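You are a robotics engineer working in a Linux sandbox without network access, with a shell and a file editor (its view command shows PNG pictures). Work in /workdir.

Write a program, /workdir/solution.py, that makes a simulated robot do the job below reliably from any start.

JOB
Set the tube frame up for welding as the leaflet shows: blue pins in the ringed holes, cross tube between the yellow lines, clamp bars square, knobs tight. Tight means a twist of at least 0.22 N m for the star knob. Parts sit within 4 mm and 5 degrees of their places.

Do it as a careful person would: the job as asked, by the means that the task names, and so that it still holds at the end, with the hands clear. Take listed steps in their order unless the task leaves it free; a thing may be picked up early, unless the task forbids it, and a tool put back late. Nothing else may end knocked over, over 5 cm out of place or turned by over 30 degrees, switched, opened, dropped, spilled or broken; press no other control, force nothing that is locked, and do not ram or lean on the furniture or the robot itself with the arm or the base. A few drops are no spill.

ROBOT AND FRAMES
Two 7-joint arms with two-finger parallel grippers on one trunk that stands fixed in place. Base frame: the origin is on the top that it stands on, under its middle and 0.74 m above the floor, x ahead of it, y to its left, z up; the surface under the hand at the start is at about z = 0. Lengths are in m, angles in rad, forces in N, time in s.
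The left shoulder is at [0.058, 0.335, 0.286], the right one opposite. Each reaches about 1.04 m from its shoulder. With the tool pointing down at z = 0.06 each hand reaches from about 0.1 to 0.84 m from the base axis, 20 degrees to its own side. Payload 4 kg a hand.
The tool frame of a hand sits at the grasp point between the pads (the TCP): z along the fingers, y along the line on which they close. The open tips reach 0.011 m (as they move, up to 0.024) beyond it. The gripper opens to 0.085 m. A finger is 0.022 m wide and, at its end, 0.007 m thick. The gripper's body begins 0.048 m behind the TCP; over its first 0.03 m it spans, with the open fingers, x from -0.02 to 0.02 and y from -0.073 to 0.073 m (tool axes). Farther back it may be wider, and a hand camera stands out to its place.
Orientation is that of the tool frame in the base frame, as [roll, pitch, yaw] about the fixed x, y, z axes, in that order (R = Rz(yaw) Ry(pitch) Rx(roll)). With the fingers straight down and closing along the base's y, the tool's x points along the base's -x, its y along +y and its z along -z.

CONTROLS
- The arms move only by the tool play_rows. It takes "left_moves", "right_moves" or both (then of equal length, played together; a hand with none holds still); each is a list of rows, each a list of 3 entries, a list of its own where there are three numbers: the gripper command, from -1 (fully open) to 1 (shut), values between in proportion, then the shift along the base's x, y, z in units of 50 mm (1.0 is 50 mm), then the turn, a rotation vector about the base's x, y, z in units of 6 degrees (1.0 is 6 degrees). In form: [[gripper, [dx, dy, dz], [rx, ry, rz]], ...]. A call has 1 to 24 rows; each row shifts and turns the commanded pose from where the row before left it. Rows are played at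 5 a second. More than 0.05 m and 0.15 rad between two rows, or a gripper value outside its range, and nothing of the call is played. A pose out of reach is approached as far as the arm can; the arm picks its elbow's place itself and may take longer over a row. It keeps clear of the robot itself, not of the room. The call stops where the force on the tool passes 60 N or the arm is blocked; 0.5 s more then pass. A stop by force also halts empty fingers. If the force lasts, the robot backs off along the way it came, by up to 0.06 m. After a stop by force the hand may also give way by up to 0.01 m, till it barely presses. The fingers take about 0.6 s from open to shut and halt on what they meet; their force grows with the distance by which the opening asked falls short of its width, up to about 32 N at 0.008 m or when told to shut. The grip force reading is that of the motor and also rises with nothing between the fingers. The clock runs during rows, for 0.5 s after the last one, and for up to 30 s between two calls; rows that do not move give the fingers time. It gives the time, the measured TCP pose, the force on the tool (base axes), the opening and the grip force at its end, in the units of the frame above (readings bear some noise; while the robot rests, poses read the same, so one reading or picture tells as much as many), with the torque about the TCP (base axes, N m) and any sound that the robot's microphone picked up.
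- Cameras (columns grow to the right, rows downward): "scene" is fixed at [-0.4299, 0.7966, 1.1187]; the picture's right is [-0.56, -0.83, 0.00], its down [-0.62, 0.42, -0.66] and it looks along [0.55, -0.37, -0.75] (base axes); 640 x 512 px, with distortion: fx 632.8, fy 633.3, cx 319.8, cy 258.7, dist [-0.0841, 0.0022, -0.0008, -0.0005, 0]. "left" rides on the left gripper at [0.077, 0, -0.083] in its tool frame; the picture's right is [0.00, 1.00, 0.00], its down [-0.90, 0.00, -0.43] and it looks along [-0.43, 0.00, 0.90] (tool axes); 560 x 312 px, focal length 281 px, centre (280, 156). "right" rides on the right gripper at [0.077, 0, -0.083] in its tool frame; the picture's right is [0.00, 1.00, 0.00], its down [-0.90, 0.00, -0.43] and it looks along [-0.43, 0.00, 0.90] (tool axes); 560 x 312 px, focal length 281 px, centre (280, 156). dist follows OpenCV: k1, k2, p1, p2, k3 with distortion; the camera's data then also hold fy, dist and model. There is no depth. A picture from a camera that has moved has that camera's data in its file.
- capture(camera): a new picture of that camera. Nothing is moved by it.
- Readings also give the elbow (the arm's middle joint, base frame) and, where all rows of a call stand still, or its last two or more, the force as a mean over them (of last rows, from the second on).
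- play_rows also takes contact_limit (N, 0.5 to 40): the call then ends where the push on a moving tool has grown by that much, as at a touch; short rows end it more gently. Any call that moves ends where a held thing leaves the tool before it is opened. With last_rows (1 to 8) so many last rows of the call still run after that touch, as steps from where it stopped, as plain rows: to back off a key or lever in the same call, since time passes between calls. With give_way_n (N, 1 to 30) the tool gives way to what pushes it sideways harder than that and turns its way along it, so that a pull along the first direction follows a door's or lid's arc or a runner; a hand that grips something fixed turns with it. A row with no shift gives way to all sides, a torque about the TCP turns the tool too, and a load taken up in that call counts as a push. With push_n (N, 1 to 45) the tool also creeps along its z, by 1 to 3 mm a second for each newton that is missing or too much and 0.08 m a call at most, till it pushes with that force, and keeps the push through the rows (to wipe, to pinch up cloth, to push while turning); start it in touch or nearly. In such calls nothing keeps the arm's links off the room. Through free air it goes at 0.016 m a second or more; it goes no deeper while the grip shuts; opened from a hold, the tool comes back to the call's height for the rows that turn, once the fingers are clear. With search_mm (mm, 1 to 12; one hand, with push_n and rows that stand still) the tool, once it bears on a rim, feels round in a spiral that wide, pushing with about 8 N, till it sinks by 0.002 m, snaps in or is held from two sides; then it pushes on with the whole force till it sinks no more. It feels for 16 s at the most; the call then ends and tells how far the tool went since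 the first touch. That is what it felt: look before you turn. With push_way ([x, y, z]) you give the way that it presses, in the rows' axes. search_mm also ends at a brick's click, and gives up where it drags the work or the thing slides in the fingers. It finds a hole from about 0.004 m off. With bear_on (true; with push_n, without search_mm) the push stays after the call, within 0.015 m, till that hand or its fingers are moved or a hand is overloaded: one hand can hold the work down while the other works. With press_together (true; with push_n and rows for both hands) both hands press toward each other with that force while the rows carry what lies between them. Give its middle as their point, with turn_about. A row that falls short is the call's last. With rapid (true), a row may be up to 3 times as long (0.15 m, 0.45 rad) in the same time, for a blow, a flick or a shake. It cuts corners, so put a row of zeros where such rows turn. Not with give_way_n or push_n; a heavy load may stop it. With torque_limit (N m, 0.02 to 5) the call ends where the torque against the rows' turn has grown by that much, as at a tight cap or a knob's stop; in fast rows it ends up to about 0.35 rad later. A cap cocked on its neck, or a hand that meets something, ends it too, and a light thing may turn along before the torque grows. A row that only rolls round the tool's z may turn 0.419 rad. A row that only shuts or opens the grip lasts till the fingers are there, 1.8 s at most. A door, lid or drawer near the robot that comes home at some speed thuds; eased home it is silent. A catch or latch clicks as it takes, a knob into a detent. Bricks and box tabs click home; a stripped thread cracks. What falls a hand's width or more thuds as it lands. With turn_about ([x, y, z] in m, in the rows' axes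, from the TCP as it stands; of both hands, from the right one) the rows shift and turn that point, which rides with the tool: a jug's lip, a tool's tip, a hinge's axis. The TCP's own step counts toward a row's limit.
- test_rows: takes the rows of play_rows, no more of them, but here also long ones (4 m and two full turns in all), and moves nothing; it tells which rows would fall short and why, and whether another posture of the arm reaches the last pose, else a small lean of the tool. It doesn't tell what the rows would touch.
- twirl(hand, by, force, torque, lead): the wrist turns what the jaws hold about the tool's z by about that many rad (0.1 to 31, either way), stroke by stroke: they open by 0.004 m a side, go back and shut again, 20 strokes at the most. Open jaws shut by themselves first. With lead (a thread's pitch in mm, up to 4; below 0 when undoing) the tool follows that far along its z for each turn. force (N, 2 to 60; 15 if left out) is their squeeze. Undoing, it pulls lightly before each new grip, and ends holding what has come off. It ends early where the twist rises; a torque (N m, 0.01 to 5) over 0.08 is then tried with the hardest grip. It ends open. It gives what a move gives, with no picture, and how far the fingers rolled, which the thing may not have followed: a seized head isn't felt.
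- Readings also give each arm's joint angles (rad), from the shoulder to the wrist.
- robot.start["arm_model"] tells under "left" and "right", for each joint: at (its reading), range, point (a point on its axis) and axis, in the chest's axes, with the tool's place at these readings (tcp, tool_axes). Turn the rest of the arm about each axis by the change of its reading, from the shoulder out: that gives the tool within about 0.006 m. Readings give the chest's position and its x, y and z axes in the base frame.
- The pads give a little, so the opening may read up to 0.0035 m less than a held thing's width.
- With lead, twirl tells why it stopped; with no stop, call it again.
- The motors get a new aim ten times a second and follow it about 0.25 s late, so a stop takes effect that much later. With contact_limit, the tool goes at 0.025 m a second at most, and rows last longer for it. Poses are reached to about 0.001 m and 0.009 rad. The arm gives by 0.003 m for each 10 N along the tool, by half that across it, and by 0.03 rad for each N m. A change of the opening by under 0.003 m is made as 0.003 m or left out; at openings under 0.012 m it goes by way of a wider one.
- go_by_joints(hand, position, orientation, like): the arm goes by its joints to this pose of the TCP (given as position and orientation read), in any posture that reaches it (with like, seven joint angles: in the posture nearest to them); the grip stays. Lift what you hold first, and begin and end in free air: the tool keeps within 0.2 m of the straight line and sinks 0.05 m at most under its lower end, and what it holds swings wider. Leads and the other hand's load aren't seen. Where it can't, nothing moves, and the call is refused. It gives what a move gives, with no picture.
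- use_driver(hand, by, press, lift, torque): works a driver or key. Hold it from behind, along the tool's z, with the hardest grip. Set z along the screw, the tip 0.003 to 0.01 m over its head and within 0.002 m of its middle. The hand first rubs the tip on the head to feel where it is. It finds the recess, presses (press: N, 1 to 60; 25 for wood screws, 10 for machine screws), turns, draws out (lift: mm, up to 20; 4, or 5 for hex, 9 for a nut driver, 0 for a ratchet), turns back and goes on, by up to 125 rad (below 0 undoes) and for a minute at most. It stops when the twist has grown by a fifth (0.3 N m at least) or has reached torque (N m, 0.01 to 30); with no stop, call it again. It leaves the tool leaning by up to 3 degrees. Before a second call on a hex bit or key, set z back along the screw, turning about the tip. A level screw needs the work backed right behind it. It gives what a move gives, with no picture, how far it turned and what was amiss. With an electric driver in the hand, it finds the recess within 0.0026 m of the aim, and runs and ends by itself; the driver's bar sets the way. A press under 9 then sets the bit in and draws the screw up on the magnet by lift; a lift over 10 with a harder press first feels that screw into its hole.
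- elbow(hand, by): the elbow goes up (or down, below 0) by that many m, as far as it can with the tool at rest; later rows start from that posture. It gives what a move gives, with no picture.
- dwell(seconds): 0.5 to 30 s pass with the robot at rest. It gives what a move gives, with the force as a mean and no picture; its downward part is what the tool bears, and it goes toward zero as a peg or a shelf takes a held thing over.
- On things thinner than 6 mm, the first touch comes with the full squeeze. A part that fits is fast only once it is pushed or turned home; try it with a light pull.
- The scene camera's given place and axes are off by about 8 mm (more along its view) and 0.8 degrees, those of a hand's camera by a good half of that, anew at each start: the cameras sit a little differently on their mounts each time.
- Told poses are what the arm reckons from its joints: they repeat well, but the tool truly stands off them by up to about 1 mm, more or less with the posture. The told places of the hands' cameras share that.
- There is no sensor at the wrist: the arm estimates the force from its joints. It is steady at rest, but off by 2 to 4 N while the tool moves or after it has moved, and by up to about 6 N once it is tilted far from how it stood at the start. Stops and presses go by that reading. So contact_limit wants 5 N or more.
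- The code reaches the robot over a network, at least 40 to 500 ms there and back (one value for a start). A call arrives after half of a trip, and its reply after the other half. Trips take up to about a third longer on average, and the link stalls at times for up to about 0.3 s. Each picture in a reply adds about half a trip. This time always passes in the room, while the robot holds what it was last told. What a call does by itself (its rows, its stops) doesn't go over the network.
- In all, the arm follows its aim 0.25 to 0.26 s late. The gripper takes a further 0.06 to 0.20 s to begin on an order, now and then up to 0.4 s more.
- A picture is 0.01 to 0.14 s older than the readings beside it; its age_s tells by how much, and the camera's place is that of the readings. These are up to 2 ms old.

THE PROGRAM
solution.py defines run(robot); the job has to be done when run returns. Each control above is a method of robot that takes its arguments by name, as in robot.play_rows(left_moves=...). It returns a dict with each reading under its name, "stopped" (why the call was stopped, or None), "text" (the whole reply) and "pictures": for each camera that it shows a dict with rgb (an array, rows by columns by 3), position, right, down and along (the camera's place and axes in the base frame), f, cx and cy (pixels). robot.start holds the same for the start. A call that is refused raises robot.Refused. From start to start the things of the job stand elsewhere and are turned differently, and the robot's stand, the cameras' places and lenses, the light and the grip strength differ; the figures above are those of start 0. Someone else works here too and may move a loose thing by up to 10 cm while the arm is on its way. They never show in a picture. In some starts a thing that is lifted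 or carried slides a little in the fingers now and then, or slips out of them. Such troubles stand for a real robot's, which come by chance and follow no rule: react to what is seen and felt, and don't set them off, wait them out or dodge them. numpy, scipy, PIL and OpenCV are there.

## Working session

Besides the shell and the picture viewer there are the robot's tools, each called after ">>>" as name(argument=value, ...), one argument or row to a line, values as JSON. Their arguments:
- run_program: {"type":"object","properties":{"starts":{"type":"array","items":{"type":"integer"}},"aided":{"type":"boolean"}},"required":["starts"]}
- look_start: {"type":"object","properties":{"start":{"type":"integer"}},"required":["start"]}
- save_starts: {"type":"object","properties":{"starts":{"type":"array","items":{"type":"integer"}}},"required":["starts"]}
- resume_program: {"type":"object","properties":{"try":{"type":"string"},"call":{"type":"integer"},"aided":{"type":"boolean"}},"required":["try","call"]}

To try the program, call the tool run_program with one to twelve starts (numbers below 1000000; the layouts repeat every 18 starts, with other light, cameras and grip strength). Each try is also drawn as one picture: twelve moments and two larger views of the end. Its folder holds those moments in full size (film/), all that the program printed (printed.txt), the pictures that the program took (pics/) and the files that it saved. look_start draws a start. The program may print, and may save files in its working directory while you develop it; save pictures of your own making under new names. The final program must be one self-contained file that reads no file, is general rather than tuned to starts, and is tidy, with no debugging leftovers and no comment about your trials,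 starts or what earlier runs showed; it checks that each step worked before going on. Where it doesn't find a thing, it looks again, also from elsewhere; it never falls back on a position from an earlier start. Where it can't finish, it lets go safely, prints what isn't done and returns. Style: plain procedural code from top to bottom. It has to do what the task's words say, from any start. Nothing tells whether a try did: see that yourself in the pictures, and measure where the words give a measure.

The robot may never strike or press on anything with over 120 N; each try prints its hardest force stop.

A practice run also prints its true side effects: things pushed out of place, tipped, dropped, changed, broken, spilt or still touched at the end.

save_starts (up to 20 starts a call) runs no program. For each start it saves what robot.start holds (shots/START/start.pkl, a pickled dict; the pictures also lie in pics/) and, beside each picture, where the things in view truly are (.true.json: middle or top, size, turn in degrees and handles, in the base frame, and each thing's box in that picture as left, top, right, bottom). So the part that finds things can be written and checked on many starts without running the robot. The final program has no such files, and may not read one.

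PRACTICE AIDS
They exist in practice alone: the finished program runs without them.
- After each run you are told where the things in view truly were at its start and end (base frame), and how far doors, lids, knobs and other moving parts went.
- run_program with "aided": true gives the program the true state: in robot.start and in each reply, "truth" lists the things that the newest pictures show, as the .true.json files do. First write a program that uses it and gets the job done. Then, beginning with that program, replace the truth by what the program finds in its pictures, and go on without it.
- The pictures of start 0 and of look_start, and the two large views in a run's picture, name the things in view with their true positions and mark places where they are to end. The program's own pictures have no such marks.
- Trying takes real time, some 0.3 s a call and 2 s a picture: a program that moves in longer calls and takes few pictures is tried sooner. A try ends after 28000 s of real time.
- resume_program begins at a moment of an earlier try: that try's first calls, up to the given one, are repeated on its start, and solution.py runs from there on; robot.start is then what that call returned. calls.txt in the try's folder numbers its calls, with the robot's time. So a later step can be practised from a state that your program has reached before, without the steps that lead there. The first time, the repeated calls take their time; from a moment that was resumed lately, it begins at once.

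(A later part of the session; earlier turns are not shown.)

```bash
cd /workdir && cat dev/build.sh && cat src/10_head.py src/20_cam.py src/25_parts.py
```

```text
#!/bin/bash
cd /workdir; cat src/*.py > lib.py; cat lib.py "$@" > solution.py; python3 -m py_compile solution.py
"""Set a tube frame up for welding: stop pins, tubes, cross tube, clamp bars, star knobs.

The hand cameras are first calibrated on the holes of the jig plate. Each part is then found in
their pictures, picked up, measured in the fingers, put in its place and checked there.
"""
import itertools
from types import SimpleNamespace

import cv2
import numpy as np
from scipy import ndimage
from scipy.optimize import least_squares
from scipy.spatial.transform import Rotation

# The jig, in its own frame: u along the long side, v away from the robot.
PLATE_TOP = 0.036
PLATE_HALF = (0.175, 0.125)
HOLES = np.array([(0.05 * i, 0.05 * j) for i in range(-3, 4) for j in range(-2, 3)])
RINGS = np.array([(-0.15, 0), (-0.1, 0.1), (-0.1, -0.1), (0.1, 0.1), (0.1, -0.1), (0.15, 0)])
STUDS = np.array([(-0.075, 0.0), (0.075, 0.0)])
STUD_HEIGHT = 0.046

# Half sizes of the parts (of a pin, its head). A mitred tube's long side is toward its +y.
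HALF = {"pin": (0.0125, 0.0125, 0.011), "long tube": (0.1365, 0.01, 0.01),
        "short tube": (0.0865, 0.01, 0.01), "cross tube": (0.066, 0.01, 0.01),
        "clamp bar": (0.086, 0.014, 0.005), "knob": (0.0225, 0.0225, 0.012)}
COUNT = {"pin": 6, "long tube": 2, "short tube": 2, "cross tube": 1, "clamp bar": 2, "knob": 2}
TUBES = ("long tube", "short tube", "cross tube")
MITRED = TUBES[:2]
ROUND = ("pin", "knob")
TONE = {"pin": "blue", "clamp bar": "red", "knob": "dark", **{kind: "pale" for kind in TUBES}}
KNOB_GROUND = -2.6  # the darkest tone against which a knob's outline shows
KNOB_SLANT = 0.925  # the tilt of a knob that rests on its hub and two lobes
PIN_BLOCK_TOP = 0.022
CLUTTER_TOP = 0.055

# How far a part's pose may be off in a fit: three shifts, three turns.
FLAT = (0.01, 0.01, 0, 0, 0, 0.3)
FREE = (0.01, 0.01, 0.01, 0.2, 0.2, 0.3)
SEATED = (0.01, 0.01, 0.0003, 0.002, 0.002, 0.2)
AS_GRIPPED = (0.005, 0.0005, 0.0002, 0.005, 0.005, 0.005)
SLID = (0.005, 0.0005, 0.003, 0.005, 0.08, 0.005)

# Handling: how far above its seat a part can meet a rim, and the jaws' play round a part.
RIM = {"pin": 0.016, "long tube": 0.022, "short tube": 0.022, "cross tube": 0.02, "clamp bar": 0.026, "knob": 0.016}
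HOVER = 0.07
PICK_PLAY, RELEASE_PLAY, WIDE_PLAY = 0.016, 0.012, 0.03

# The knobs: pitch (mm), twist to tighten to (N m), and how far above its seat a knob meets the thread.
KNOB_PITCH, KNOB_TORQUE, KNOB_THREAD = 1.25, 0.3, 0.009

# The robot.
HANDS = ("left", "right")
SIDE = {"left": (-0.6, -0.19), "right": (0.19, 0.6)}
CAMERA_AT = np.array([0.077, 0.0, -0.083])
CAMERA_AXES = np.array([[0, 1, 0], [-0.9025, 0, -0.4307], [-0.4307, 0, 0.9025]]).T
MAST = np.array([(0.03, 0.0), (-0.09, 0.0)])
UPPER_ARM, FOREARM, WRIST_BACK = 0.4208, 0.3143, 0.3095
FINGERS_DOWN = np.diag([-1.0, 1.0, -1.0])
UP = np.array([0.0, 0.0, 1.0])

# The map of the bench top.
CELL = 0.004
MAP_CORNER = np.array([-0.5, -0.9])
MAP_POINTS = np.stack(np.meshgrid(np.arange(440) * CELL + MAP_CORNER[0], np.arange(520) * CELL + MAP_CORNER[1],
                                  [0.0]), axis=-1)[:, :, 0]

# What is known of the robot and the bench as the job goes on.
W = SimpleNamespace()


class Trouble(Exception):
    """A step did not go as planned."""


class OutOfReach(Trouble):
    """The arm has no way to a pose."""


# ---------------------------------------------------------------- geometry

def wrap(angle):
    return (angle + np.pi) % (2 * np.pi) - np.pi


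def unit(vectors):
    return vectors / np.maximum(np.linalg.norm(vectors, axis=-1, keepdims=True), 1e-12)


def heading(angle):
    return np.array([np.cos(angle), np.sin(angle), 0.0])


def bearing(vector):
    return np.arctan2(vector[1], vector[0])


def spin(angle):
    c, s = np.cos(angle), np.sin(angle)
    return np.array([[c, -s, 0], [s, c, 0], [0, 0, 1.0]])


def turned(vector):
    return Rotation.from_rotvec(vector).as_matrix()


def axes_of(poses):
    """Tool axes of poses (x, y, z, yaw, lean, roll).

    With no lean or roll the fingers point down and the camera is behind them as seen along yaw.
    """
    return Rotation.from_euler("xyz", np.asarray(poses)[..., [5, 4, 3]] * [1, -1, 1]).as_matrix() @ FINGERS_DOWN


def pose_of(at, axes):
    angles = Rotation.from_matrix(axes @ FINGERS_DOWN).as_euler("xyz")
    return np.concatenate([at, angles[..., ::-1] * [1, -1, 1]], axis=-1)


def moved(pose, by):
    return pose + np.concatenate([by, np.zeros(3)])


def raised(pose, by):
    return moved(pose, by * UP)


def circle(radius, z=0.0, count=24):
    angles = np.arange(count) * 2 * np.pi / count
    return np.stack([radius * np.cos(angles), radius * np.sin(angles), np.full(count, z)], axis=1)


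def on_plate(uv, height=0.0, plate=None):
    """Base-frame points for jig coordinates."""
    x, y, yaw = W.plate if plate is None else plate
    return np.array([x, y, PLATE_TOP + height]) + np.asarray(uv, float)[..., :2] @ spin(yaw)[:, :2].T


def to_plate(points):
    return (np.asarray(points)[..., :2] - W.plate[:2]) @ spin(W.plate[2])[:2, :2]


def over_plate(points, margin=0.0):
    return (np.abs(to_plate(points)) < np.add(PLATE_HALF, margin)).all(axis=-1)


# ---------------------------------------------------------------- cameras

def make_view(picture, hand, gap):
    told = np.array([picture["right"], picture["down"], picture["along"]], float).T
    view = SimpleNamespace(
        hand=hand, gap=gap, rgb=np.asarray(picture["rgb"]), told_at=np.array(picture["position"], float),
        told_axes=Rotation.from_matrix(told).as_matrix(), f=picture["f"],
        centre=np.array([picture["cx"], picture["cy"]], float))
    view.tool_axes = view.told_axes @ CAMERA_AXES.T
    view.tool_at = view.told_at - view.tool_axes @ CAMERA_AT
    return corrected(view)


def corrected(view):
    """Apply the camera's calibration, and work out the tones in which the parts stand out by about 1."""
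    view.fingers = finger_mask(mounted(view, W.mount[view.hand]))
    view.smooth = cv2.GaussianBlur(view.rgb.astype(np.float32), (0, 0), 0.6) / W.white[view.hand]
    red, green, blue = np.moveaxis(view.smooth, -1, 0)
    view.tones = {"blue": (blue - green) / np.sqrt(blue + green + 10) / 2.8,
                  "red": (red - 2 * green + blue) / np.sqrt(red + green + 10) / 3.8,
                  "pale": np.sqrt(red + 5) / 2.6,
                  "dark": -np.sqrt(red + green + blue + 5 * np.abs(cv2.blur(green - red, (3, 3))) + 15) / 6.5}
    view.tones["black"], view.tones["any"] = view.tones["dark"], np.sqrt(view.smooth + 10) / 3.5
    return view


def mounted(view, mount):
    """Correct the told camera place by the measured error of its mount."""
    view.at = view.told_at + view.told_axes @ mount[:3]
    view.axes = view.told_axes @ turned(mount[3:])
    return view


def project(view, points):
    local = (np.asarray(points) - view.at) @ view.axes
    return view.centre + view.f * local[..., :2] / np.maximum(local[..., 2:], 1e-3)


def back_project(view, pixels, z):
    flat = (np.asarray(pixels, float) - view.centre) / view.f
    rays = np.concatenate([flat, np.ones_like(flat[..., :1])], axis=-1) @ view.axes.T
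    return view.at + rays * (z - view.at[2]) / np.minimum(rays[..., 2:], -1e-3)


def in_picture(view, pixels, margin=2):
    rows, columns = view.rgb.shape[:2]
    return ((pixels >= margin) & (pixels <= np.array([columns, rows]) - 1 - margin)).all(axis=-1)


def finger_mask(view):
    """1 where the hand's own fingers may be in the picture."""
    mask, tip, half = np.zeros(view.rgb.shape[:2], np.uint8), tip_length(view.gap), view.gap / 2
    stations = [(tip + 0.001, half, half + 0.009, 0.0125), (tip - 0.02, half, half + 0.013, 0.0125),
                (tip - 0.039, half, half + 0.026, 0.0145), (-0.035, half + 0.002, 0.072, 0.021), (-0.05, 0.01, 0.075, 0.021)]
    for side, k in itertools.product((-1, 1), range(len(stations) - 1)):
        corners = np.array([(x * depth, side * y, z) for z, inner, outer, depth in stations[k:k + 2]
                            for x in (-1, 1) for y in (inner, outer)])
        pixels = project(view, view.tool_at + corners @ view.tool_axes.T)
        cv2.fillConvexPoly(mask, cv2.convexHull(np.round(pixels).astype(np.int32)), 1)
    return mask.astype(np.float32)


def in_view(view, pixels):
    """Whether pixels are in the picture and not behind the fingers."""
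    return in_picture(view, pixels) & (sample(view.fingers, pixels) < 0.5)


def sample(image, pixels):
    flat = np.clip(pixels, -1000, 2000).reshape(-1, 2)
    grid = np.zeros((len(flat) // 256 + 1, 256, 2), np.float32)
    grid.reshape(-1, 2)[:len(flat)] = flat
    values = cv2.remap(image, grid, None, cv2.INTER_LINEAR, borderMode=cv2.BORDER_REPLICATE)
    return values.reshape((-1,) + image.shape[2:])[:len(flat)].reshape(np.shape(pixels)[:-1] + image.shape[2:])


def steepest(image, pixels, normals, reach):
    """Where an image rises (a colour one: changes) most steeply along each normal: pixels, and how steeply."""
    steps = np.arange(-reach - 1, reach + 1.01, 0.25)
    profile = sample(image, pixels[..., None, :] + steps[:, None] * normals[..., None, :])
    slope = ndimage.gaussian_filter1d(profile, 2.0, axis=1, order=1, mode="nearest") * 4
    if image.ndim == 3:
        slope = np.linalg.norm(slope, axis=-1)
    k = slope[..., 4:-4].argmax(axis=-1)[..., None] + 4
    before, peak, after = (np.take_along_axis(slope, k + d, axis=-1)[..., 0] for d in (-1, 0, 1))
    shift = np.clip(0.5 * (before - after) / np.minimum(before - 2 * peak + after, -1e-6), -1, 1)
    return pixels + (steps[k[..., 0]] + 0.25 * shift)[..., None] * normals, peak


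def fit_circle(view, image, centre, radius, reach):
    """Centre, radius and scatter (pixels) of a level circle at whose rim the image rises outward."""
    ring = circle(1.0, count=32)
    pixels = project(view, centre + radius * ring)
    if not in_picture(view, pixels).all():
        return None
    along = np.roll(pixels, -1, axis=0) - np.roll(pixels, 1, axis=0)
    normals = along[:, ::-1] * [1, -1] / np.linalg.norm(along, axis=1, keepdims=True)
    normals *= np.sign(np.sum(normals * (pixels - pixels.mean(axis=0))))
    found, slope = steepest(image, pixels, normals, reach)
    rim = back_project(view, found, centre[2]) - centre
    pixel_size = radius / np.linalg.norm(pixels - pixels.mean(axis=0), axis=1).mean()
    design = np.column_stack([2 * rim[:, :2], np.ones(len(rim))])
    weight = np.ones(len(rim))
    for _ in range(5):
        x, y, c = np.linalg.lstsq(design * weight[:, None], (rim ** 2).sum(axis=1) * weight, rcond=None)[0]
        size = np.sqrt(max(c + x * x + y * y, 1e-9))
        miss = (np.linalg.norm(rim - [x, y, 0], axis=1) - size) / pixel_size
        weight = 1 / np.sqrt(1 + (miss / 0.4) ** 4)
    return centre + [x, y, 0], size, np.quantile(np.abs(miss), 0.8), np.quantile(slope, 0.2)


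# ---------------------------------------------------------------- the plate

def yellowness(view):
    red, green, blue = np.moveaxis(view.smooth, -1, 0)
    return np.minimum(red, 1.15 * green) - blue


def ring_candidates(view):
    """Places of yellow rings with a dark middle."""
    yellow = yellowness(view)
    mask = (yellow > 0.3 * view.smooth.max(axis=-1)) & (yellow > 25)
    contours, nesting = cv2.findContours(mask.astype(np.uint8), cv2.RETR_CCOMP, cv2.CHAIN_APPROX_NONE)
    places = []
    for k, contour in enumerate(contours):
        if nesting[0, k, 2] >= 0 and len(contour) > 15:
            rim = back_project(view, contour[:, 0], PLATE_TOP)
            radii = np.linalg.norm(rim - rim.mean(axis=0), axis=1)
            if 0.012 < radii.mean() < 0.020 and radii.std() < 0.0025:
                places.append(rim.mean(axis=0)[:2])
    return np.array(places).reshape(-1, 2)


def plate_from_rings(places):
    """The plate's (x, y, yaw) that explains most rings; None with fewer than four."""
    best, most = None, 3.0
    for a, b in itertools.combinations(places, 2):
        for p, q in itertools.permutations(RINGS, 2):
            if abs(np.linalg.norm(b - a) - np.linalg.norm(q - p)) > 0.012:
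                continue
            yaw = bearing(b - a) - bearing(q - p)
            middle = (a + b) / 2 - spin(yaw)[:2, :2] @ (p + q) / 2
            rings = on_plate(RINGS, plate=(*middle, yaw))[:, :2]
            miss = np.linalg.norm(rings[:, None] - places, axis=2).min(axis=1)
            score = np.sum(1 - 0.2 * miss[miss < 0.012] / 0.012)
            if score > most:
                facing = heading(yaw + np.pi / 2)[:2] @ middle > 0
                best, most = np.array([*middle, wrap(yaw if facing else yaw + np.pi)]), score
    return best


def plate_marks(view, plate, reach):
    """Jig coordinates and pixels of the rings and holes that show clearly."""
    grey, yellow = view.smooth.mean(axis=-1), -yellowness(view)
    marks, pixels = [], []
    for hole in HOLES:
        ringed = np.abs(RINGS - hole).sum(axis=1).min() < 1e-6
        image, radius, steep = (yellow, 0.016, 6.0) if ringed else (grey, 0.0077, 2.0)
        fit = fit_circle(view, image, on_plate(hole, plate=plate), radius, reach)
        fit = fit and fit_circle(view, image, fit[0], radius, 2)
        if fit and abs(fit[1] - radius) < 0.0013 and fit[2] < 0.4 and fit[3] > steep:
            marks.append(hole)
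            pixels.append(project(view, fit[0]))
    return np.array(marks).reshape(-1, 2), np.array(pixels).reshape(-1, 2)


def registered(view):
    """Trim the camera's place in a view of the jig by the holes that show in it."""
    marks, pixels = plate_marks(view, W.plate, 3)
    if len(marks) < 6:
        return view

    def misses(trim):
        return np.append((project(mounted(view, W.mount[view.hand] + trim), on_plate(marks)) - pixels).ravel() / 0.2,
                         trim / np.repeat([0.001, 0.002], 3))

    return mounted(view, W.mount[view.hand] + least_squares(misses, np.zeros(6), loss="soft_l1", x_scale=0.001).x)


# ---------------------------------------------------------------- the parts' shapes

def new_part(kind, at, axes):
    return SimpleNamespace(kind=kind, at=np.array(at, float), axes=np.array(axes, float), quality=0.0, shown=0.0,
                           views=[], sure=False)


def rings(*sizes, at=(0.0, 0.0, 0.0), count=20):
    return np.vstack([circle(radius, z, count) for radius, z in sizes]) + at


def bar_corners(kind):
    length, width, height = HALF[kind]
    cut = 2 * width if kind in MITRED else 0.0
    return np.array([(x * (length - cut * (y < 0)), y * width, z * height)
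                     for z in (1, -1) for x, y in ((1, 1), (-1, 1), (-1, -1), (1, -1))])


# Each part as convex pieces.
PIECES = {kind: [bar_corners(kind)] for kind in TUBES + ("clamp bar",)}
PIECES["pin"] = [rings((0.0125, -0.011), (0.0125, 0.009), (0.0105, 0.011)), rings((0.008, -0.011), (0.008, -0.0255), (0.0065, -0.027))]
PIECES["knob"] = [rings((0.0115, -0.012), (0.0115, 0.012))] + [
    rings((0.0072, -0.001), (0.008, 0.0003), (0.008, 0.0107), (0.0072, 0.012), at=at, count=14) for at in circle(0.0145, count=5)]


def corners_of(part, piece=None):
    return part.at + (np.vstack(PIECES[part.kind]) if piece is None else piece) @ part.axes.T


def spine_of(part):
    return part.at + np.linspace(-1, 1, 9)[:, None] * HALF[part.kind][0] * part.axes[:, 0]


def is_upright(part):
    return part.axes[2, 2] > 0.97


def in_pin_block(part):
    return part.kind == "pin" and is_upright(part) and abs(part.at[2] - 0.011 - PIN_BLOCK_TOP) < 0.003


def on_stud(part):
    studs = on_plate(STUDS)[:, :2]
    return np.linalg.norm(studs - part.at[:2], axis=1).min() < 0.012 and part.at[2] < PLATE_TOP + STUD_HEIGHT + 0.01


def top_face(part):
    """The corners, in order, of the side of a tube or bar that faces up most."""
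    corners = PIECES[part.kind][0]
    k = 1 + np.argmax(np.abs(part.axes[2, 1:]))
    face = corners[corners[:, k] * part.axes[2, k] > 0]
    return face[np.argsort(np.arctan2(face[:, 3 - k] / HALF[part.kind][3 - k], face[:, 0]))]


def showing(part, view):
    """The pieces whose outlines can be seen, each with its tone, the nearest first. Of a shiny tube that is the top alone."""
    if part.kind in TUBES:
        return [(top_face(part), "pale")]
    facing = unit(view.at - part.at) @ part.axes[:, 2]
    if part.kind == "pin":
        head, shank = zip(PIECES["pin"], ("blue", "any"))
        return [head] if is_upright(part) else [head, shank] if facing > -0.05 else [shank, head]
    pieces = [(piece, TONE[part.kind]) for piece in PIECES[part.kind]]
    if part.kind == "clamp bar" and is_upright(part) and not on_stud(part):
        return [(circle(0.0044, 0.005, 16), "black")] + pieces
    if part.kind == "knob" and abs(facing) > 0.45:
        return [(circle(0.004, 0.0115 * np.sign(facing), 28), "black")] + pieces
    return pieces


def hull_of(pixels):
    """The convex outline of pixels: the numbers of its corners and the outward normals of its sides."""
    order = cv2.convexHull(pixels.astype(np.float32), returnPoints=False)[:, 0]
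    sides = pixels[np.roll(order, -1)] - pixels[order]
    return order, unit(sides[:, ::-1] * [1, -1])


def outside_by(corners, pixels):
    """How far pixels are outside the convex outline of corners."""
    order, normals = hull_of(corners)
    return (pixels @ normals.T - np.sum(corners[order] * normals, axis=1)).max(axis=-1)


def hiders(part, view):
    """The other known parts close to this one in the picture, as (pixels of their corners, top)."""
    own, near = project(view, corners_of(part)), []
    for other in W.parts:
        corners = corners_of(other)
        pixels = project(view, corners)
        if not same_part(part, other) and (pixels.min(axis=0) < own.max(axis=0) + 8).all() and (
                pixels.max(axis=0) > own.min(axis=0) - 8).all():
            near.append((pixels, corners[:, 2].max()))
    return near


def same_part(part, other):
    return part.kind == other.kind and np.linalg.norm(part.at - other.at) < 0.016


def outline(part, view, hidden_by):
    """Samples along a part's outline in a view: points, pixels, outward normals, tones, and which ones show."""
    pieces = [(corners_of(part, piece), tone) for piece, tone in showing(part, view)]
    drawn = [project(view, corners) for corners, _ in pieces]
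    samples = []
    for k, (corners, tone) in enumerate(pieces):
        order, normals = hull_of(drawn[k])
        after = np.roll(order, -1)
        counts = np.interp(np.linalg.norm(drawn[k][after] - drawn[k][order], axis=1), (2.5, 35, 400, 1200), (1, 14, 14, 60)).astype(int)
        side = np.repeat(np.arange(len(order)), counts)
        share = (np.arange(len(side)) - (np.cumsum(counts) - counts)[side] + 1) / (counts[side] + 1)
        points = corners[order][side] + share[:, None] * (corners[after] - corners[order])[side]
        pixels = project(view, points)
        free = np.ones(len(points), bool)
        for j, (_, other_tone) in enumerate(pieces):
            if j < k or (j > k and other_tone == tone):
                free &= outside_by(drawn[j], pixels) > 0.7
        samples.append((points[free], pixels[free], normals[side][free], np.full(free.sum(), tone)))
    points, pixels, normals, tones = (np.concatenate(column) for column in zip(*samples))
    shown = in_view(view, pixels + 2 * normals) & unhidden(view.at[None], points)[0]
    if part.kind == "knob" and part.at[2] > PLATE_TOP + 0.025:
        shown &= (tones == "black") | (sample(view.tones["dark"], pixels + 4 * normals) < KNOB_GROUND)
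    for corners, top in hidden_by:
        shown &= (points[:, 2] > top + 0.003) | (outside_by(corners, pixels) > 2.5)
    return points, pixels, normals, tones, shown


def outline_misses(part, view, hidden_by, reach):
    """For the outline's samples that show: how the pose moves them, how far off the picture's edge is,
    and how clear that edge is; also the share of the outline that shows. A pin's shiny shank doesn't pull."""
    points, pixels, normals, tones, shown = outline(part, view, hidden_by)
    points, pixels, normals, tones = points[shown], pixels[shown], normals[shown], tones[shown]
    local = (points - view.at) @ view.axes
    pixel_size = np.linalg.norm(part.at - view.at) / view.f
    miss, clear = np.zeros((2, len(points)))
    for tone in set(tones):
        some = tones == tone
        found, slope = steepest(view.tones[tone], pixels[some], -normals[some],
                                1 if tone == "any" else np.ceil(max(2, reach / pixel_size)))
        miss[some], clear[some] = np.sum((found - pixels[some]) * normals[some], axis=1), np.clip(slope / 0.08 - 0.2, 0, 1)
    push = np.column_stack([normals, -np.sum(normals * local[:, :2], axis=1) / local[:, 2]]) @ view.axes.T
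    push *= (view.f / local[:, 2])[:, None]
    weight = (tones != "any") / (0.6 + 0.001 / pixel_size)
    return np.hstack([push, np.cross(points - part.at, push)]) * weight[:, None], miss * weight, clear, shown.mean()


def shows(view, points):
    return in_view(view, project(view, points)) & unhidden(view.at[None], points)[0]


def fitted(part, views, freedom, reaches=(0.006, 0.003, 0.002), frame=np.eye(3)):
    """A copy of the part, moved to match its outline in the views.

    freedom tells how far it may be off: three shifts and three turns, along the axes of frame.
    """
    part, total = new_part(part.kind, part.at, part.axes), np.zeros(6)
    views = [view for view in views if shows(view, spine_of(part)).any()]
    hidden = [hiders(part, view) for view in views]
    stiffness, both = np.diag(1 / np.square(np.maximum(freedom, 1e-7))), np.kron(np.eye(2), frame)
    for reach in (*reaches, 0.002) if views else ():
        rows, misses, clears, shares = zip(*[outline_misses(part, view, hidden_by, reach)
                                             for view, hidden_by in zip(views, hidden)])
        rows, misses, clears, step = np.vstack(rows) @ both, np.concatenate(misses), np.concatenate(clears), np.zeros(6)
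        for scale in (reach / 0.001, reach / 0.002, 0.6, 0.6):
            weight = clears / (1 + ((misses - rows @ step) / scale) ** 2) ** 2
            step = np.linalg.solve(rows.T * weight @ rows + stiffness, rows.T * weight @ misses - stiffness @ total)
        total += step
        part.at, part.axes = part.at + frame @ step[:3], turned(frame @ step[3:]) @ part.axes
        part.quality = np.sum(clears * (np.abs(misses - rows @ step) < 1)) / max(len(misses), 12)
        part.shown, part.views = max(shares), views
    if views and part.kind == "pin" and is_upright(part):
        top = corners_of(part, circle(0.005, 0.011))
        part.quality *= max(np.mean(sample(view.tones["blue"], project(view, top)) > 0.35) for view in views)
    return part
```

```bash
cd /workdir && cat src/27_find.py src/30_arm.py src/45_view.py
```

```text
# ---------------------------------------------------------------- finding parts in pictures

def depth_below(kind, axes):
    """How far a part with these axes reaches below its middle; a pin's shank may be in a hole."""
    pieces = PIECES[kind][:1] if kind == "pin" else PIECES[kind]
    return -(np.vstack(pieces) @ axes[2]).min()


def levels_under(kind, point):
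    """The heights on which a part may rest here, the likeliest first."""
    if over_plate(point, 0.005):
        return [PLATE_TOP + rise for rise in {"pin": (0, 0.016), "knob": (0.03, 0, 0.02)}.get(kind, (0, 0.02))]
    return [PIN_BLOCK_TOP, 0.0, 0.016, PIN_BLOCK_TOP + 0.016] if kind == "pin" else [0.0, PIN_BLOCK_TOP]


def canonical(part):
    """The same part, with those of its alike axes that put z up most and, for a pin, y level."""
    if part.kind == "pin":
        side = np.cross(UP, part.axes[:, 2]) + [0, 1e-9, 0]
        part.axes = np.column_stack([np.cross(unit(side), part.axes[:, 2]), unit(side), part.axes[:, 2]])
    elif part.kind != "knob":
        alike = [np.eye(3), turned([0, np.pi, 0])]
        alike += [turned([side * np.pi / 2, 0, 0]) for side in (-1, 1) if part.kind == "cross tube"]
        part.axes = max((part.axes @ turn for turn in alike), key=lambda axes: axes[2, 2])
    return part


def laid_flat(part):
    """The part on its nearest flat side, on the nearest level that may bear it."""
    if part.kind == "knob" and 0.3 < part.axes[2, 2] < 0.88:
        up = max(circle(np.sin(KNOB_SLANT), np.cos(KNOB_SLANT), 5) @ part.axes.T, key=lambda up: up[2])
    elif part.kind in ROUND and abs(part.axes[2, 2]) < 0.7:
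        up = unit(UP - part.axes[2, 2] * part.axes[:, 2])
    else:
        k = 2 if part.kind in ROUND else 1 + np.argmax(np.abs(part.axes[2, 1:]))
        up = part.axes[:, k] * np.sign(part.axes[2, k])
    axes = Rotation.align_vectors([UP], [up])[0].as_matrix() @ part.axes
    heights = np.add(levels_under(part.kind, part.at), depth_below(part.kind, axes))
    return new_part(part.kind, [*part.at[:2], heights[np.argmin(np.abs(heights - part.at[2]))]], axes)


def measured(part, views, reaches=(0.006, 0.003, 0.002)):
    """The part as it lies in the views: flat, unless it matches clearly better aslant."""
    flat = fitted(laid_flat(part), views, FLAT, reaches)
    if flat.quality > 0.92:
        return canonical(flat)
    free = fitted(part, views, FREE, reaches)
    flat = max(flat, fitted(laid_flat(free), views, FLAT, reaches[1:]), key=quality)
    return canonical(flat if flat.quality > free.quality - 0.12 else free)


def quality(part):
    return part.quality


def covered(view, pixel, kinds):
    """Whether a pixel belongs to a known part of these kinds."""
    return any(part.kind in kinds and outside_by(project(view, corners_of(part)), pixel) < 4 for part in W.parts)


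def on_bench(point):
    return block_distances(point, tall_obstacles()) > 0 and (np.abs(to_plate(point)) < (0.8, 0.5)).all()


def blobs(view, kind):
    """The pixels of patches that have a round part's tone and about its size, the clearest first."""
    radius, least, contrast = {"pin": (0.009, 0.45, 0.4), "knob": (0.017, -2.45, 0.22)}[kind]
    steps = np.arange(-1.3, 1.3, 0.0025 / view.at[2]) * view.at[2]
    points = np.stack(np.meshgrid(view.at[0] + steps, view.at[1] + steps, [0.03]), axis=-1)[:, :, 0]
    pixels, cells = project(view, points), radius / 0.0025
    tone = sample(view.tones[TONE[kind]], pixels)
    inside, blurred = cv2.GaussianBlur(tone, (0, 0), cells / 2), cv2.GaussianBlur(tone, (0, 0), 1.0)
    rim = [np.roll(blurred, np.round(step[:2]).astype(int), axis=(0, 1)) for step in circle(cells + 5.5, count=8)]
    score = (inside - np.sort(rim, axis=0)[5]) * (inside > least) * in_view(view, pixels)
    peaks = (score > contrast) & (score == ndimage.maximum_filter(score, int(3 * cells)))
    if kind == "knob":
        peaks &= ~over_plate(points, -0.005)
    return [pixels[peaks][k] for k in np.argsort(-score[peaks]) if on_bench(points[peaks][k])]


def round_guesses(view, views, kind, pixel, fallen):
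    """Poses that a pin or knob seen about this pixel may have; a fallen one may lie any way up."""
    turns = [spin(yaw) for yaw in ((0.0,) if kind == "pin" else (0.0, 0.31, 0.63, 0.94))]
    ways, levels = [np.eye(3)], levels_under(kind, back_project(view, pixel, 0.04))
    if fallen:
        ways += [turned([0, np.pi, 0])] + [spin(k * np.pi / 6) @ turned([0, tilt, 0])
                                           for tilt in (np.pi / 2, KNOB_SLANT) for k in range(12)]
    steps = np.linspace(-0.6, 0.6, 11) * HALF[kind][0]
    shifts = np.array([(x, y, 0) for x in steps for y in steps])
    for axes in (way @ turn for way in ways for turn in turns):
        middles = [back_project(view, pixel, level + depth_below(kind, axes)) for level in (levels if fallen else levels[:1])]
        yield best_placed(new_part(kind, middles[0], axes), views, np.vstack([middle + shifts for middle in middles]))


def best_placed(part, views, places):
    """The part at that of the places where its outline matches the views best, by a quick and lenient measure."""
    total, count = np.zeros(len(places)), 5
    for view in views:
        _, pixels, normals, tones, shown = outline(part, view, [])
        tone, shown = view.tones[TONE[part.kind]], shown & (tones != "any")
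        pixels = pixels[shown] + (project(view, places) - project(view, part.at))[:, None]
        span = normals[shown] * 0.003 * view.f / np.linalg.norm(part.at - view.at)
        total += np.clip((sample(tone, pixels - span) - sample(tone, pixels + span)) / 0.35, -1, 1).sum(axis=1)
        count += shown.sum()
    part.at, part.quality = places[np.argmax(total)], total.max() / count
    return part


def round_part_at(view, views, kind, pixel, fallen):
    """The pin or knob that matches best about this pixel, in a list that is empty if none matches."""
    near = [other for other in views if shows(other, back_project(view, pixel[None], 0.025))[0]]
    guesses = sorted(round_guesses(view, near, kind, pixel, fallen), key=quality)[-16:]
    guesses = sorted((fitted(guess, near, FLAT) for guess in guesses if guess.quality > 0.45), key=quality)[-4:]
    return sorted((measured(guess, views) for guess in guesses), key=quality)[-1:]


def round_parts(views, kind, fallen):
    for view in views:
        for pixel in blobs(view, kind):
            if not covered(view, pixel, HALF):
                yield from round_part_at(view, views, kind, pixel, fallen)


def edge_score(views, tone, points, outward):
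    """How clearly the tone falls outward at each point, as a mean over the views that show it."""
    total, count = np.full(points.shape[:-1], 0.15), 0.5
    span = outward * (0.004 if tone == "red" else 0.0028)
    for view in views:
        inner, outer = project(view, points - span), project(view, points + span)
        shown = in_view(view, outer)
        total = total + shown * np.clip((sample(view.tones[tone], inner) - sample(view.tones[tone], outer)) / 0.4, -1, 1)
        count = count + shown
    return total / count


def straight_edges(view, tone):
    """The straight edges in a picture as pairs of pixels, the longest first."""
    picture = np.clip(view.tones[tone] * 50 + (100 if tone == "red" else -50), 0, 255).astype(np.uint8)
    found = cv2.createLineSegmentDetector(scale=0.6).detect(picture)[0]
    edges = np.zeros((0, 2, 2)) if found is None else found.reshape(-1, 2, 2).astype(float)
    lengths = np.linalg.norm(edges[:, 1] - edges[:, 0], axis=1)
    return [edges[k] for k in np.argsort(-lengths) if lengths[k] > 22 and in_view(view, edges[k].mean(axis=0)[None])[0]]


def strip_along(edge, view, views, kind, fallen, roll):
    """The middle and axes of a top face of this kind's width that has this edge; None if there is none."""
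    _, width, height = np.abs(HALF[kind] @ turned([roll, 0, 0]))
    tops = np.add(levels_under(kind, back_project(view, edge.mean(axis=0), 0.04)), 2 * height)
    heights = [(top, top) for top in tops]
    if fallen:
        heights += list(itertools.product(np.arange(0.01, 0.11, 0.005), repeat=2))
    heights = np.array(heights * 2)
    ends = back_project(view, edge, heights[:, :, None])
    ends[len(ends) // 2:] = ends[len(ends) // 2:, ::-1]
    along = unit(ends[:, 1] - ends[:, 0])
    across = unit(np.cross(UP, along))
    middles = ends[:, :1] + np.linspace(0.1, 0.9, 6)[:, None] * (ends[:, 1:] - ends[:, :1]) + width * across[:, None]
    views = [other for other in views if unhidden(other.at[None], middles[0]).all()]
    score = np.minimum(*[edge_score(views, TONE[kind], middles + side * width * across[:, None],
                                    side * across[:, None]).mean(axis=1) for side in (-1, 1)])
    k = np.argmax(score - 0.15 * np.abs(along[:, 2]) - (np.abs(along[:, 2]) > 0.65))
    if score[k] < 0.4 or not on_bench(middles[k].mean(axis=0)):
        return None
    return middles[k].mean(axis=0), np.column_stack([along[k], across[k], np.cross(along[k], across[k])])


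def part_on_strip(middle, axes, views, kind, roll):
    """The part with its top face on a strip, shifted along it to where its outline matches best."""
    rolled = turned([roll, 0, 0])
    part = new_part(kind, middle - abs(rolled[2] @ HALF[kind]) * axes[:, 2], axes @ rolled)
    face = corners_of(part, top_face(part))
    sides = np.roll(face, -1, axis=0) - face
    outward = unit(np.cross(sides, axes[:, 2]))
    outward *= np.sign(outward[0] @ (face[0] - middle))
    shifts = np.arange(-HALF[kind][0], HALF[kind][0], 0.002)[:, None] * axes[:, 0]
    points = face[:, None] + np.linspace(0.12, 0.88, 7)[:, None] * sides[:, None] + shifts[:, None, None]
    views = [view for view in views if unhidden(view.at[None], spine_of(part)).all()]
    score = edge_score(views, TONE[kind], points, outward[:, None]).mean(axis=(1, 2))
    part.at, part.quality = part.at + shifts[np.argmax(score)], score.max() - 0.05 * abs(np.sin(roll))
    return part


def long_parts(views, kinds, fallen):
    rolls = {kind: [0.0, np.pi, np.pi / 2, -np.pi / 2][:4 if fallen else 2] if kind in MITRED else [0.0] for kind in kinds}
    for side, view in itertools.product((0.0, np.pi / 2) if fallen and "clamp bar" in kinds else (0.0,), views):
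        for edge in straight_edges(view, TONE[kinds[0]]):
            strip = not covered(view, edge.mean(axis=0), TUBES + kinds) and strip_along(edge, view, views, kinds[0], fallen, side)
            if strip:
                guess = max((part_on_strip(*strip, views, kind, side + roll) for kind in kinds for roll in rolls[kind]), key=quality)
                if guess.quality > 0.45:
                    yield measured(canonical(guess), views)


def covering(view, shapes):
    """1 where these convex shapes are in the picture."""
    mask = np.zeros(view.rgb.shape[:2], np.uint8)
    for corners in shapes:
        if shows(view, np.vstack([corners, corners.mean(axis=0)])).any():
            cv2.fillConvexPoly(mask, cv2.convexHull(np.round(project(view, corners)).astype(np.int32)), 1)
    return mask


def odd_spot(views):
    """Where on the jig the views show something dark that doesn't belong there; None if nowhere.

    A black knob hardly stands out from the plate, but it has sharp edges and hides what is pale or red.
    """
    spots = on_plate(np.stack(np.meshgrid(np.arange(-0.18, 0.18, 0.0025), np.arange(-0.13, 0.13, 0.0025)), axis=-1), 0.018)
    shapes = ([corners_of(part) for part in W.parts] + [circle(0.0085) + hole for hole in on_plate(HOLES)]
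              + [rings((0.005, 0), (0.005, STUD_HEIGHT), at=stud) for stud in on_plate(STUDS)])
    total, count = np.zeros(spots.shape[:2]), 0.3
    for view in views:
        grey, pixels = np.log(view.smooth.mean(axis=-1) + 25), project(view, spots)
        sharp = np.abs(cv2.GaussianBlur(grey, (0, 0), 0.8) - cv2.GaussianBlur(grey, (0, 0), 1.8))
        bare = over_plate(back_project(view, np.indices(grey.shape)[::-1].transpose(1, 2, 0), PLATE_TOP))
        bare &= (covering(view, shapes) == 0) & (yellowness(view) < 12) & (view.fingers == 0)
        tops = covering(view, [corners_of(part, top_face(part)) for part in W.parts if part.kind not in ROUND])
        tops &= (covering(view, [corners_of(part) for part in known("knob")]) == 0) & (view.fingers == 0)
        odd = (cv2.erode(bare.astype(np.uint8), np.ones((9, 9))) * np.clip(sharp / 0.015 - 0.7, 0, 1)
               + cv2.erode(tops, np.ones((5, 5))) * (view.tones["dark"] > -2.2))
        total += ndimage.gaussian_filter(sample(odd.astype(np.float32), pixels) * in_view(view, pixels), 4)
        count += ndimage.gaussian_filter(1.0 * in_view(view, pixels), 4)
    score = total / count
    return spots[np.unravel_index(score.argmax(), score.shape)] if score.max() > 0.14 else None


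def known(kind):
    return [part for part in W.parts if part.kind == kind]


def forget(part):
    W.parts = [other for other in W.parts if other is not part]


def mislaid(part):
    """Note that a part is not where it was thought to be, so that it is looked for from there on."""
    forget(part)
    W.last_seen[part.kind] = part.at
    W.sought.discard(part.kind)


def is_gone(part, views):
    """Whether the views show a part's spot, but not the part."""
    there = fitted(part, views, FLAT)
    return there.shown > 0.8 and there.quality < 0.5


def find_parts(views, kind, fallen=False):
    """Add the missing parts of this kind (of tubes, all kinds) that show in the views to the known ones."""
    kinds = tuple(other for other in (TUBES if kind in TUBES else (kind,)) if len(known(other)) < COUNT[other])
    if not kinds:
        return
    first = len(W.parts)
    for part in round_parts(views, kind, fallen) if kind in ROUND else long_parts(views, kinds, fallen):
        doubted = part.quality < 0.95 and any(same_part(part, other) for other in W.ruled_out)
        if part.quality > 0.68 and part.shown > 0.5 and not doubted and not any(same_part(part, other) for other in W.parts):
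            W.parts.append(part)
    W.parts, found = W.parts[:first], W.parts[first:]
    for part in sorted(found, key=lambda part: -part.quality - 0.3 * part.shown - 0.1 * min(len(part.views), 2)):
        if len(known(part.kind)) < COUNT[part.kind]:
            part.sure = not fallen and part.quality > 0.88 and part.shown > 0.8 and part.axes[2, 2] > 0.9999
            W.parts.append(part)
    for view in views:
        update_map(view)


def update_map(view):
    """Lower the map where a view shows the green bench or a known part; the rest counts as clutter."""
    red, green, blue = np.moveaxis(cv2.blur(view.smooth, (3, 3)), -1, 0)
    bench = (green - red > 0.045 * (green + red)) & (np.abs(blue - green) < 0.08 * (blue + green))
    explained = covering(view, [corners_of(part) for part in W.parts])
    near = np.linalg.norm(MAP_POINTS - view.at * [1, 1, 0], axis=-1) < 1.5 * view.at[2]
    pixels, heights = project(view, MAP_POINTS[near]), W.heights[near]
    shown = in_view(view, pixels)
    heights[shown & (sample(cv2.dilate(explained, np.ones((7, 7))), pixels) > 0) & (heights > PIN_BLOCK_TOP)] = 0
    heights[shown & (sample(cv2.erode(bench.astype(np.uint8), np.ones((2, 2))), pixels) > 0)] = 0
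    W.heights[near] = heights
    W.heights[over_plate(MAP_POINTS, 0.03) & (W.heights > 0)] = PIN_BLOCK_TOP
    W.heights[over_plate(MAP_POINTS, 0.004)] = 0
    if W.leaflet is not None:
        W.heights[block_distances(MAP_POINTS, W.leaflet[None]) < 0.012] = 0
    for part in filter(in_pin_block, W.parts):
        distance = np.linalg.norm(MAP_POINTS - part.at * [1, 1, 0], axis=-1)
        W.heights[(distance < 0.022) | ((distance < 0.05) & (W.heights > 0))] = PIN_BLOCK_TOP
    for top in (PIN_BLOCK_TOP, CLUTTER_TOP):
        taken = cv2.morphologyEx((W.heights >= top).astype(np.uint8), cv2.MORPH_OPEN, np.ones((3, 3)))
        W.distance_to[top] = cv2.distanceTransform(1 - taken, cv2.DIST_L2, 5) * CELL - CELL / 2

# ---------------------------------------------------------------- driving the arms

def note(reply):
    W.now = reply
    return reply


def pose_now(hand):
    return pose_of(np.array(W.now[hand + "_position"], float),
                   Rotation.from_euler("xyz", W.now[hand + "_orientation"]).as_matrix())


def opening(hand):
    return W.now[hand + "_finger_gap"]


def difference(goal, pose):
    change = goal - pose
    change[..., 3] = wrap(change[..., 3])
    return change


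def line(start, end, step):
    """Poses along a straight move, close enough together to be one row each."""
    change = difference(end, start)
    count = int(np.ceil(max(np.linalg.norm(change[:3]) / step, np.linalg.norm(change[3:]) / 0.11, 1e-3)))
    return start + np.outer(np.arange(1, count + 1) / count, change)


def rows_through(hand, poses, step):
    """Rows for play_rows that lead from the present pose through the given ones."""
    rows, last = [], pose_now(hand)
    for goal in poses:
        for pose in line(last, goal, step):
            turn = Rotation.from_matrix(axes_of(pose) @ axes_of(last).T).as_rotvec()
            rows.append([W.grip[hand], ((pose - last)[:3] / 0.05).tolist(), (turn / np.radians(6)).tolist()])
            last = pose
    return rows


def still_row(hand):
    return [W.grip[hand], [0.0, 0.0, 0.0], [0.0, 0.0, 0.0]]


def play(hand, rows, **options):
    """Play rows, as many as there are; returns why they were stopped, if they were."""
    for k in range(0, len(rows), 24):
        if note(W.robot.play_rows(**{hand + "_moves": rows[k:k + 24]}, **options))["stopped"]:
            return W.now["stopped"]
    return None


def set_jaws(hand, gap):
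    W.grip[hand] = float(np.clip(1 - gap / 0.0425, -1, 1))
    play(hand, [still_row(hand)])


def shift(hand, goal, step=0.02, **options):
    """A straight move; returns why it was stopped, if it was."""
    return play(hand, rows_through(hand, [goal], step) + [still_row(hand)], **options)


def must_shift(hand, goal, step=0.02):
    heed(hand, shift(hand, goal, step))


def heed(hand, stop=None):
    """Raise Trouble if the hand was stopped, or has lost what it held."""
    if W.held[hand] is not None and (opening(hand) < 0.006 or "left the tool" in (stop or "")):
        raise Trouble("the %s slipped out of the %s hand" % (W.held[hand].kind, hand))
    if stop:
        raise Trouble("the %s hand was stopped: %s" % (hand, stop))


def look(hand):
    return make_view(W.robot.capture(camera=hand)["pictures"][hand], hand, opening(hand))


# ---------------------------------------------------------------- choosing where to look from

def sight(poses, points, nearest):
    """How well each point shows from each pose: 0 if out of the picture, 1 from close above."""
    axes = axes_of(poses)
    rays = points - (poses[:, :3] + axes @ CAMERA_AT)[:, None]
    local = rays @ (axes @ CAMERA_AXES)
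    distance = np.linalg.norm(rays, axis=-1)
    shown = ((np.abs(local[..., 0]) < 0.88 * local[..., 2]) & (local[..., 1] > -0.48 * local[..., 2])
             & (local[..., 1] < 0.1 * local[..., 2]))
    return shown * np.maximum(-rays[..., 2] / distance, 0) ** 2 * np.minimum(1, nearest / distance)


def unhidden(cameras, points):
    """Whether no tall obstacle stands between each camera and each point."""
    shares = np.linspace(0.03, 0.85, 12)[:, None]
    along = points[None, :, None] + shares * (cameras[:, None, None] - points[None, :, None])
    return block_distances(along, tall_obstacles()).min(axis=-1) > 0.006


def go_and_look(hand, points, nearest, had, avoid=()):
    """Look from the pose that adds most to how well the points have been seen (had).

    Returns the view and how well it shows each point; the camera keeps away from the views to avoid.
    """
    aims = points[np.argsort(had, kind="stable")[:max(1, np.sum(had < 0.3))]]
    aims = np.vstack([aims[::len(aims) // 24 + 1], aims.mean(axis=0)])
    angles = np.array([(0, 0, 0, yaw, lean, 0) for yaw in np.arange(16) * np.pi / 8 for lean in (-0.45, -0.2, 0.1, 0.4)])
    axes = axes_of(angles)
    poses = np.vstack([angles + np.pad(aim - axes @ (CAMERA_AT + distance * np.array([-0.28, 0, 0.96])), ((0, 0), (0, 3)))
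                       for aim in aims for distance in nearest * np.array([0.85, 1.1, 1.45])])
    poses = poses[(ease(hand, poses) > 0.1) & (poses[:, 2] < 0.38)]
    if not len(poses):
        return None, None
    shown, now = sight(poses, points, nearest), pose_now(hand)
    cameras = poses[:, :3] + axes_of(poses) @ CAMERA_AT
    worth = (1 - 0.03 * np.abs(twist_of(hand, poses) - twist_of(hand, now))
             - 0.15 * np.linalg.norm(poses[:, :3] - now[:3], axis=1) - 0.1 * np.abs(poses[:, 4]))
    for view in avoid:
        worth *= np.minimum(1, 0.1 + np.linalg.norm((cameras - view.at)[:, :2], axis=1) / (0.5 * nearest))
    best = np.argsort(-np.maximum(shown - had, 0).sum(axis=1) * worth)[:400]
    best = best[clearance(balls_at(poses[best], hand_balls(opening(hand))), obstacles()) > 0.03][:120]
    if not len(best):
        return None, None
    shown = shown[best] * unhidden(cameras[best], points)
    gain = np.maximum(shown - had, 0).sum(axis=1) * worth[best]
    for k in np.argsort(-gain)[:min(12, np.sum(gain > 0.02 * len(points)))]:
        try:
            travel(hand, poses[best[k]])
        except OutOfReach:
            continue
        return look(hand), shown[k]
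    return None, None


def scan(hand, points, nearest=0.36, avoid=()):
    """Views, one after the other, till the points that this hand can see have all been seen."""
    points = points[block_distances(points, tall_obstacles()) > 0.01]
    had, views = np.zeros(len(points)), []
    while len(views) < 9 and np.sum(had < 0.3) > 0.02 * len(points):
        view, shown = go_and_look(hand, points, nearest, had, avoid)
        if view is None:
            break
        had = np.maximum(had, np.where(shown > 0.3, 1.0, shown))
        views.append(view)
    return views


def bench_points(u_from, u_to, v_from=-0.22, v_to=0.33):
    points = on_plate([(u, v) for u in np.arange(u_from, u_to + 0.01, 0.045) for v in np.arange(v_from, v_to, 0.045)])
    return points * [1, 1, 0] + 0.02 * UP
```

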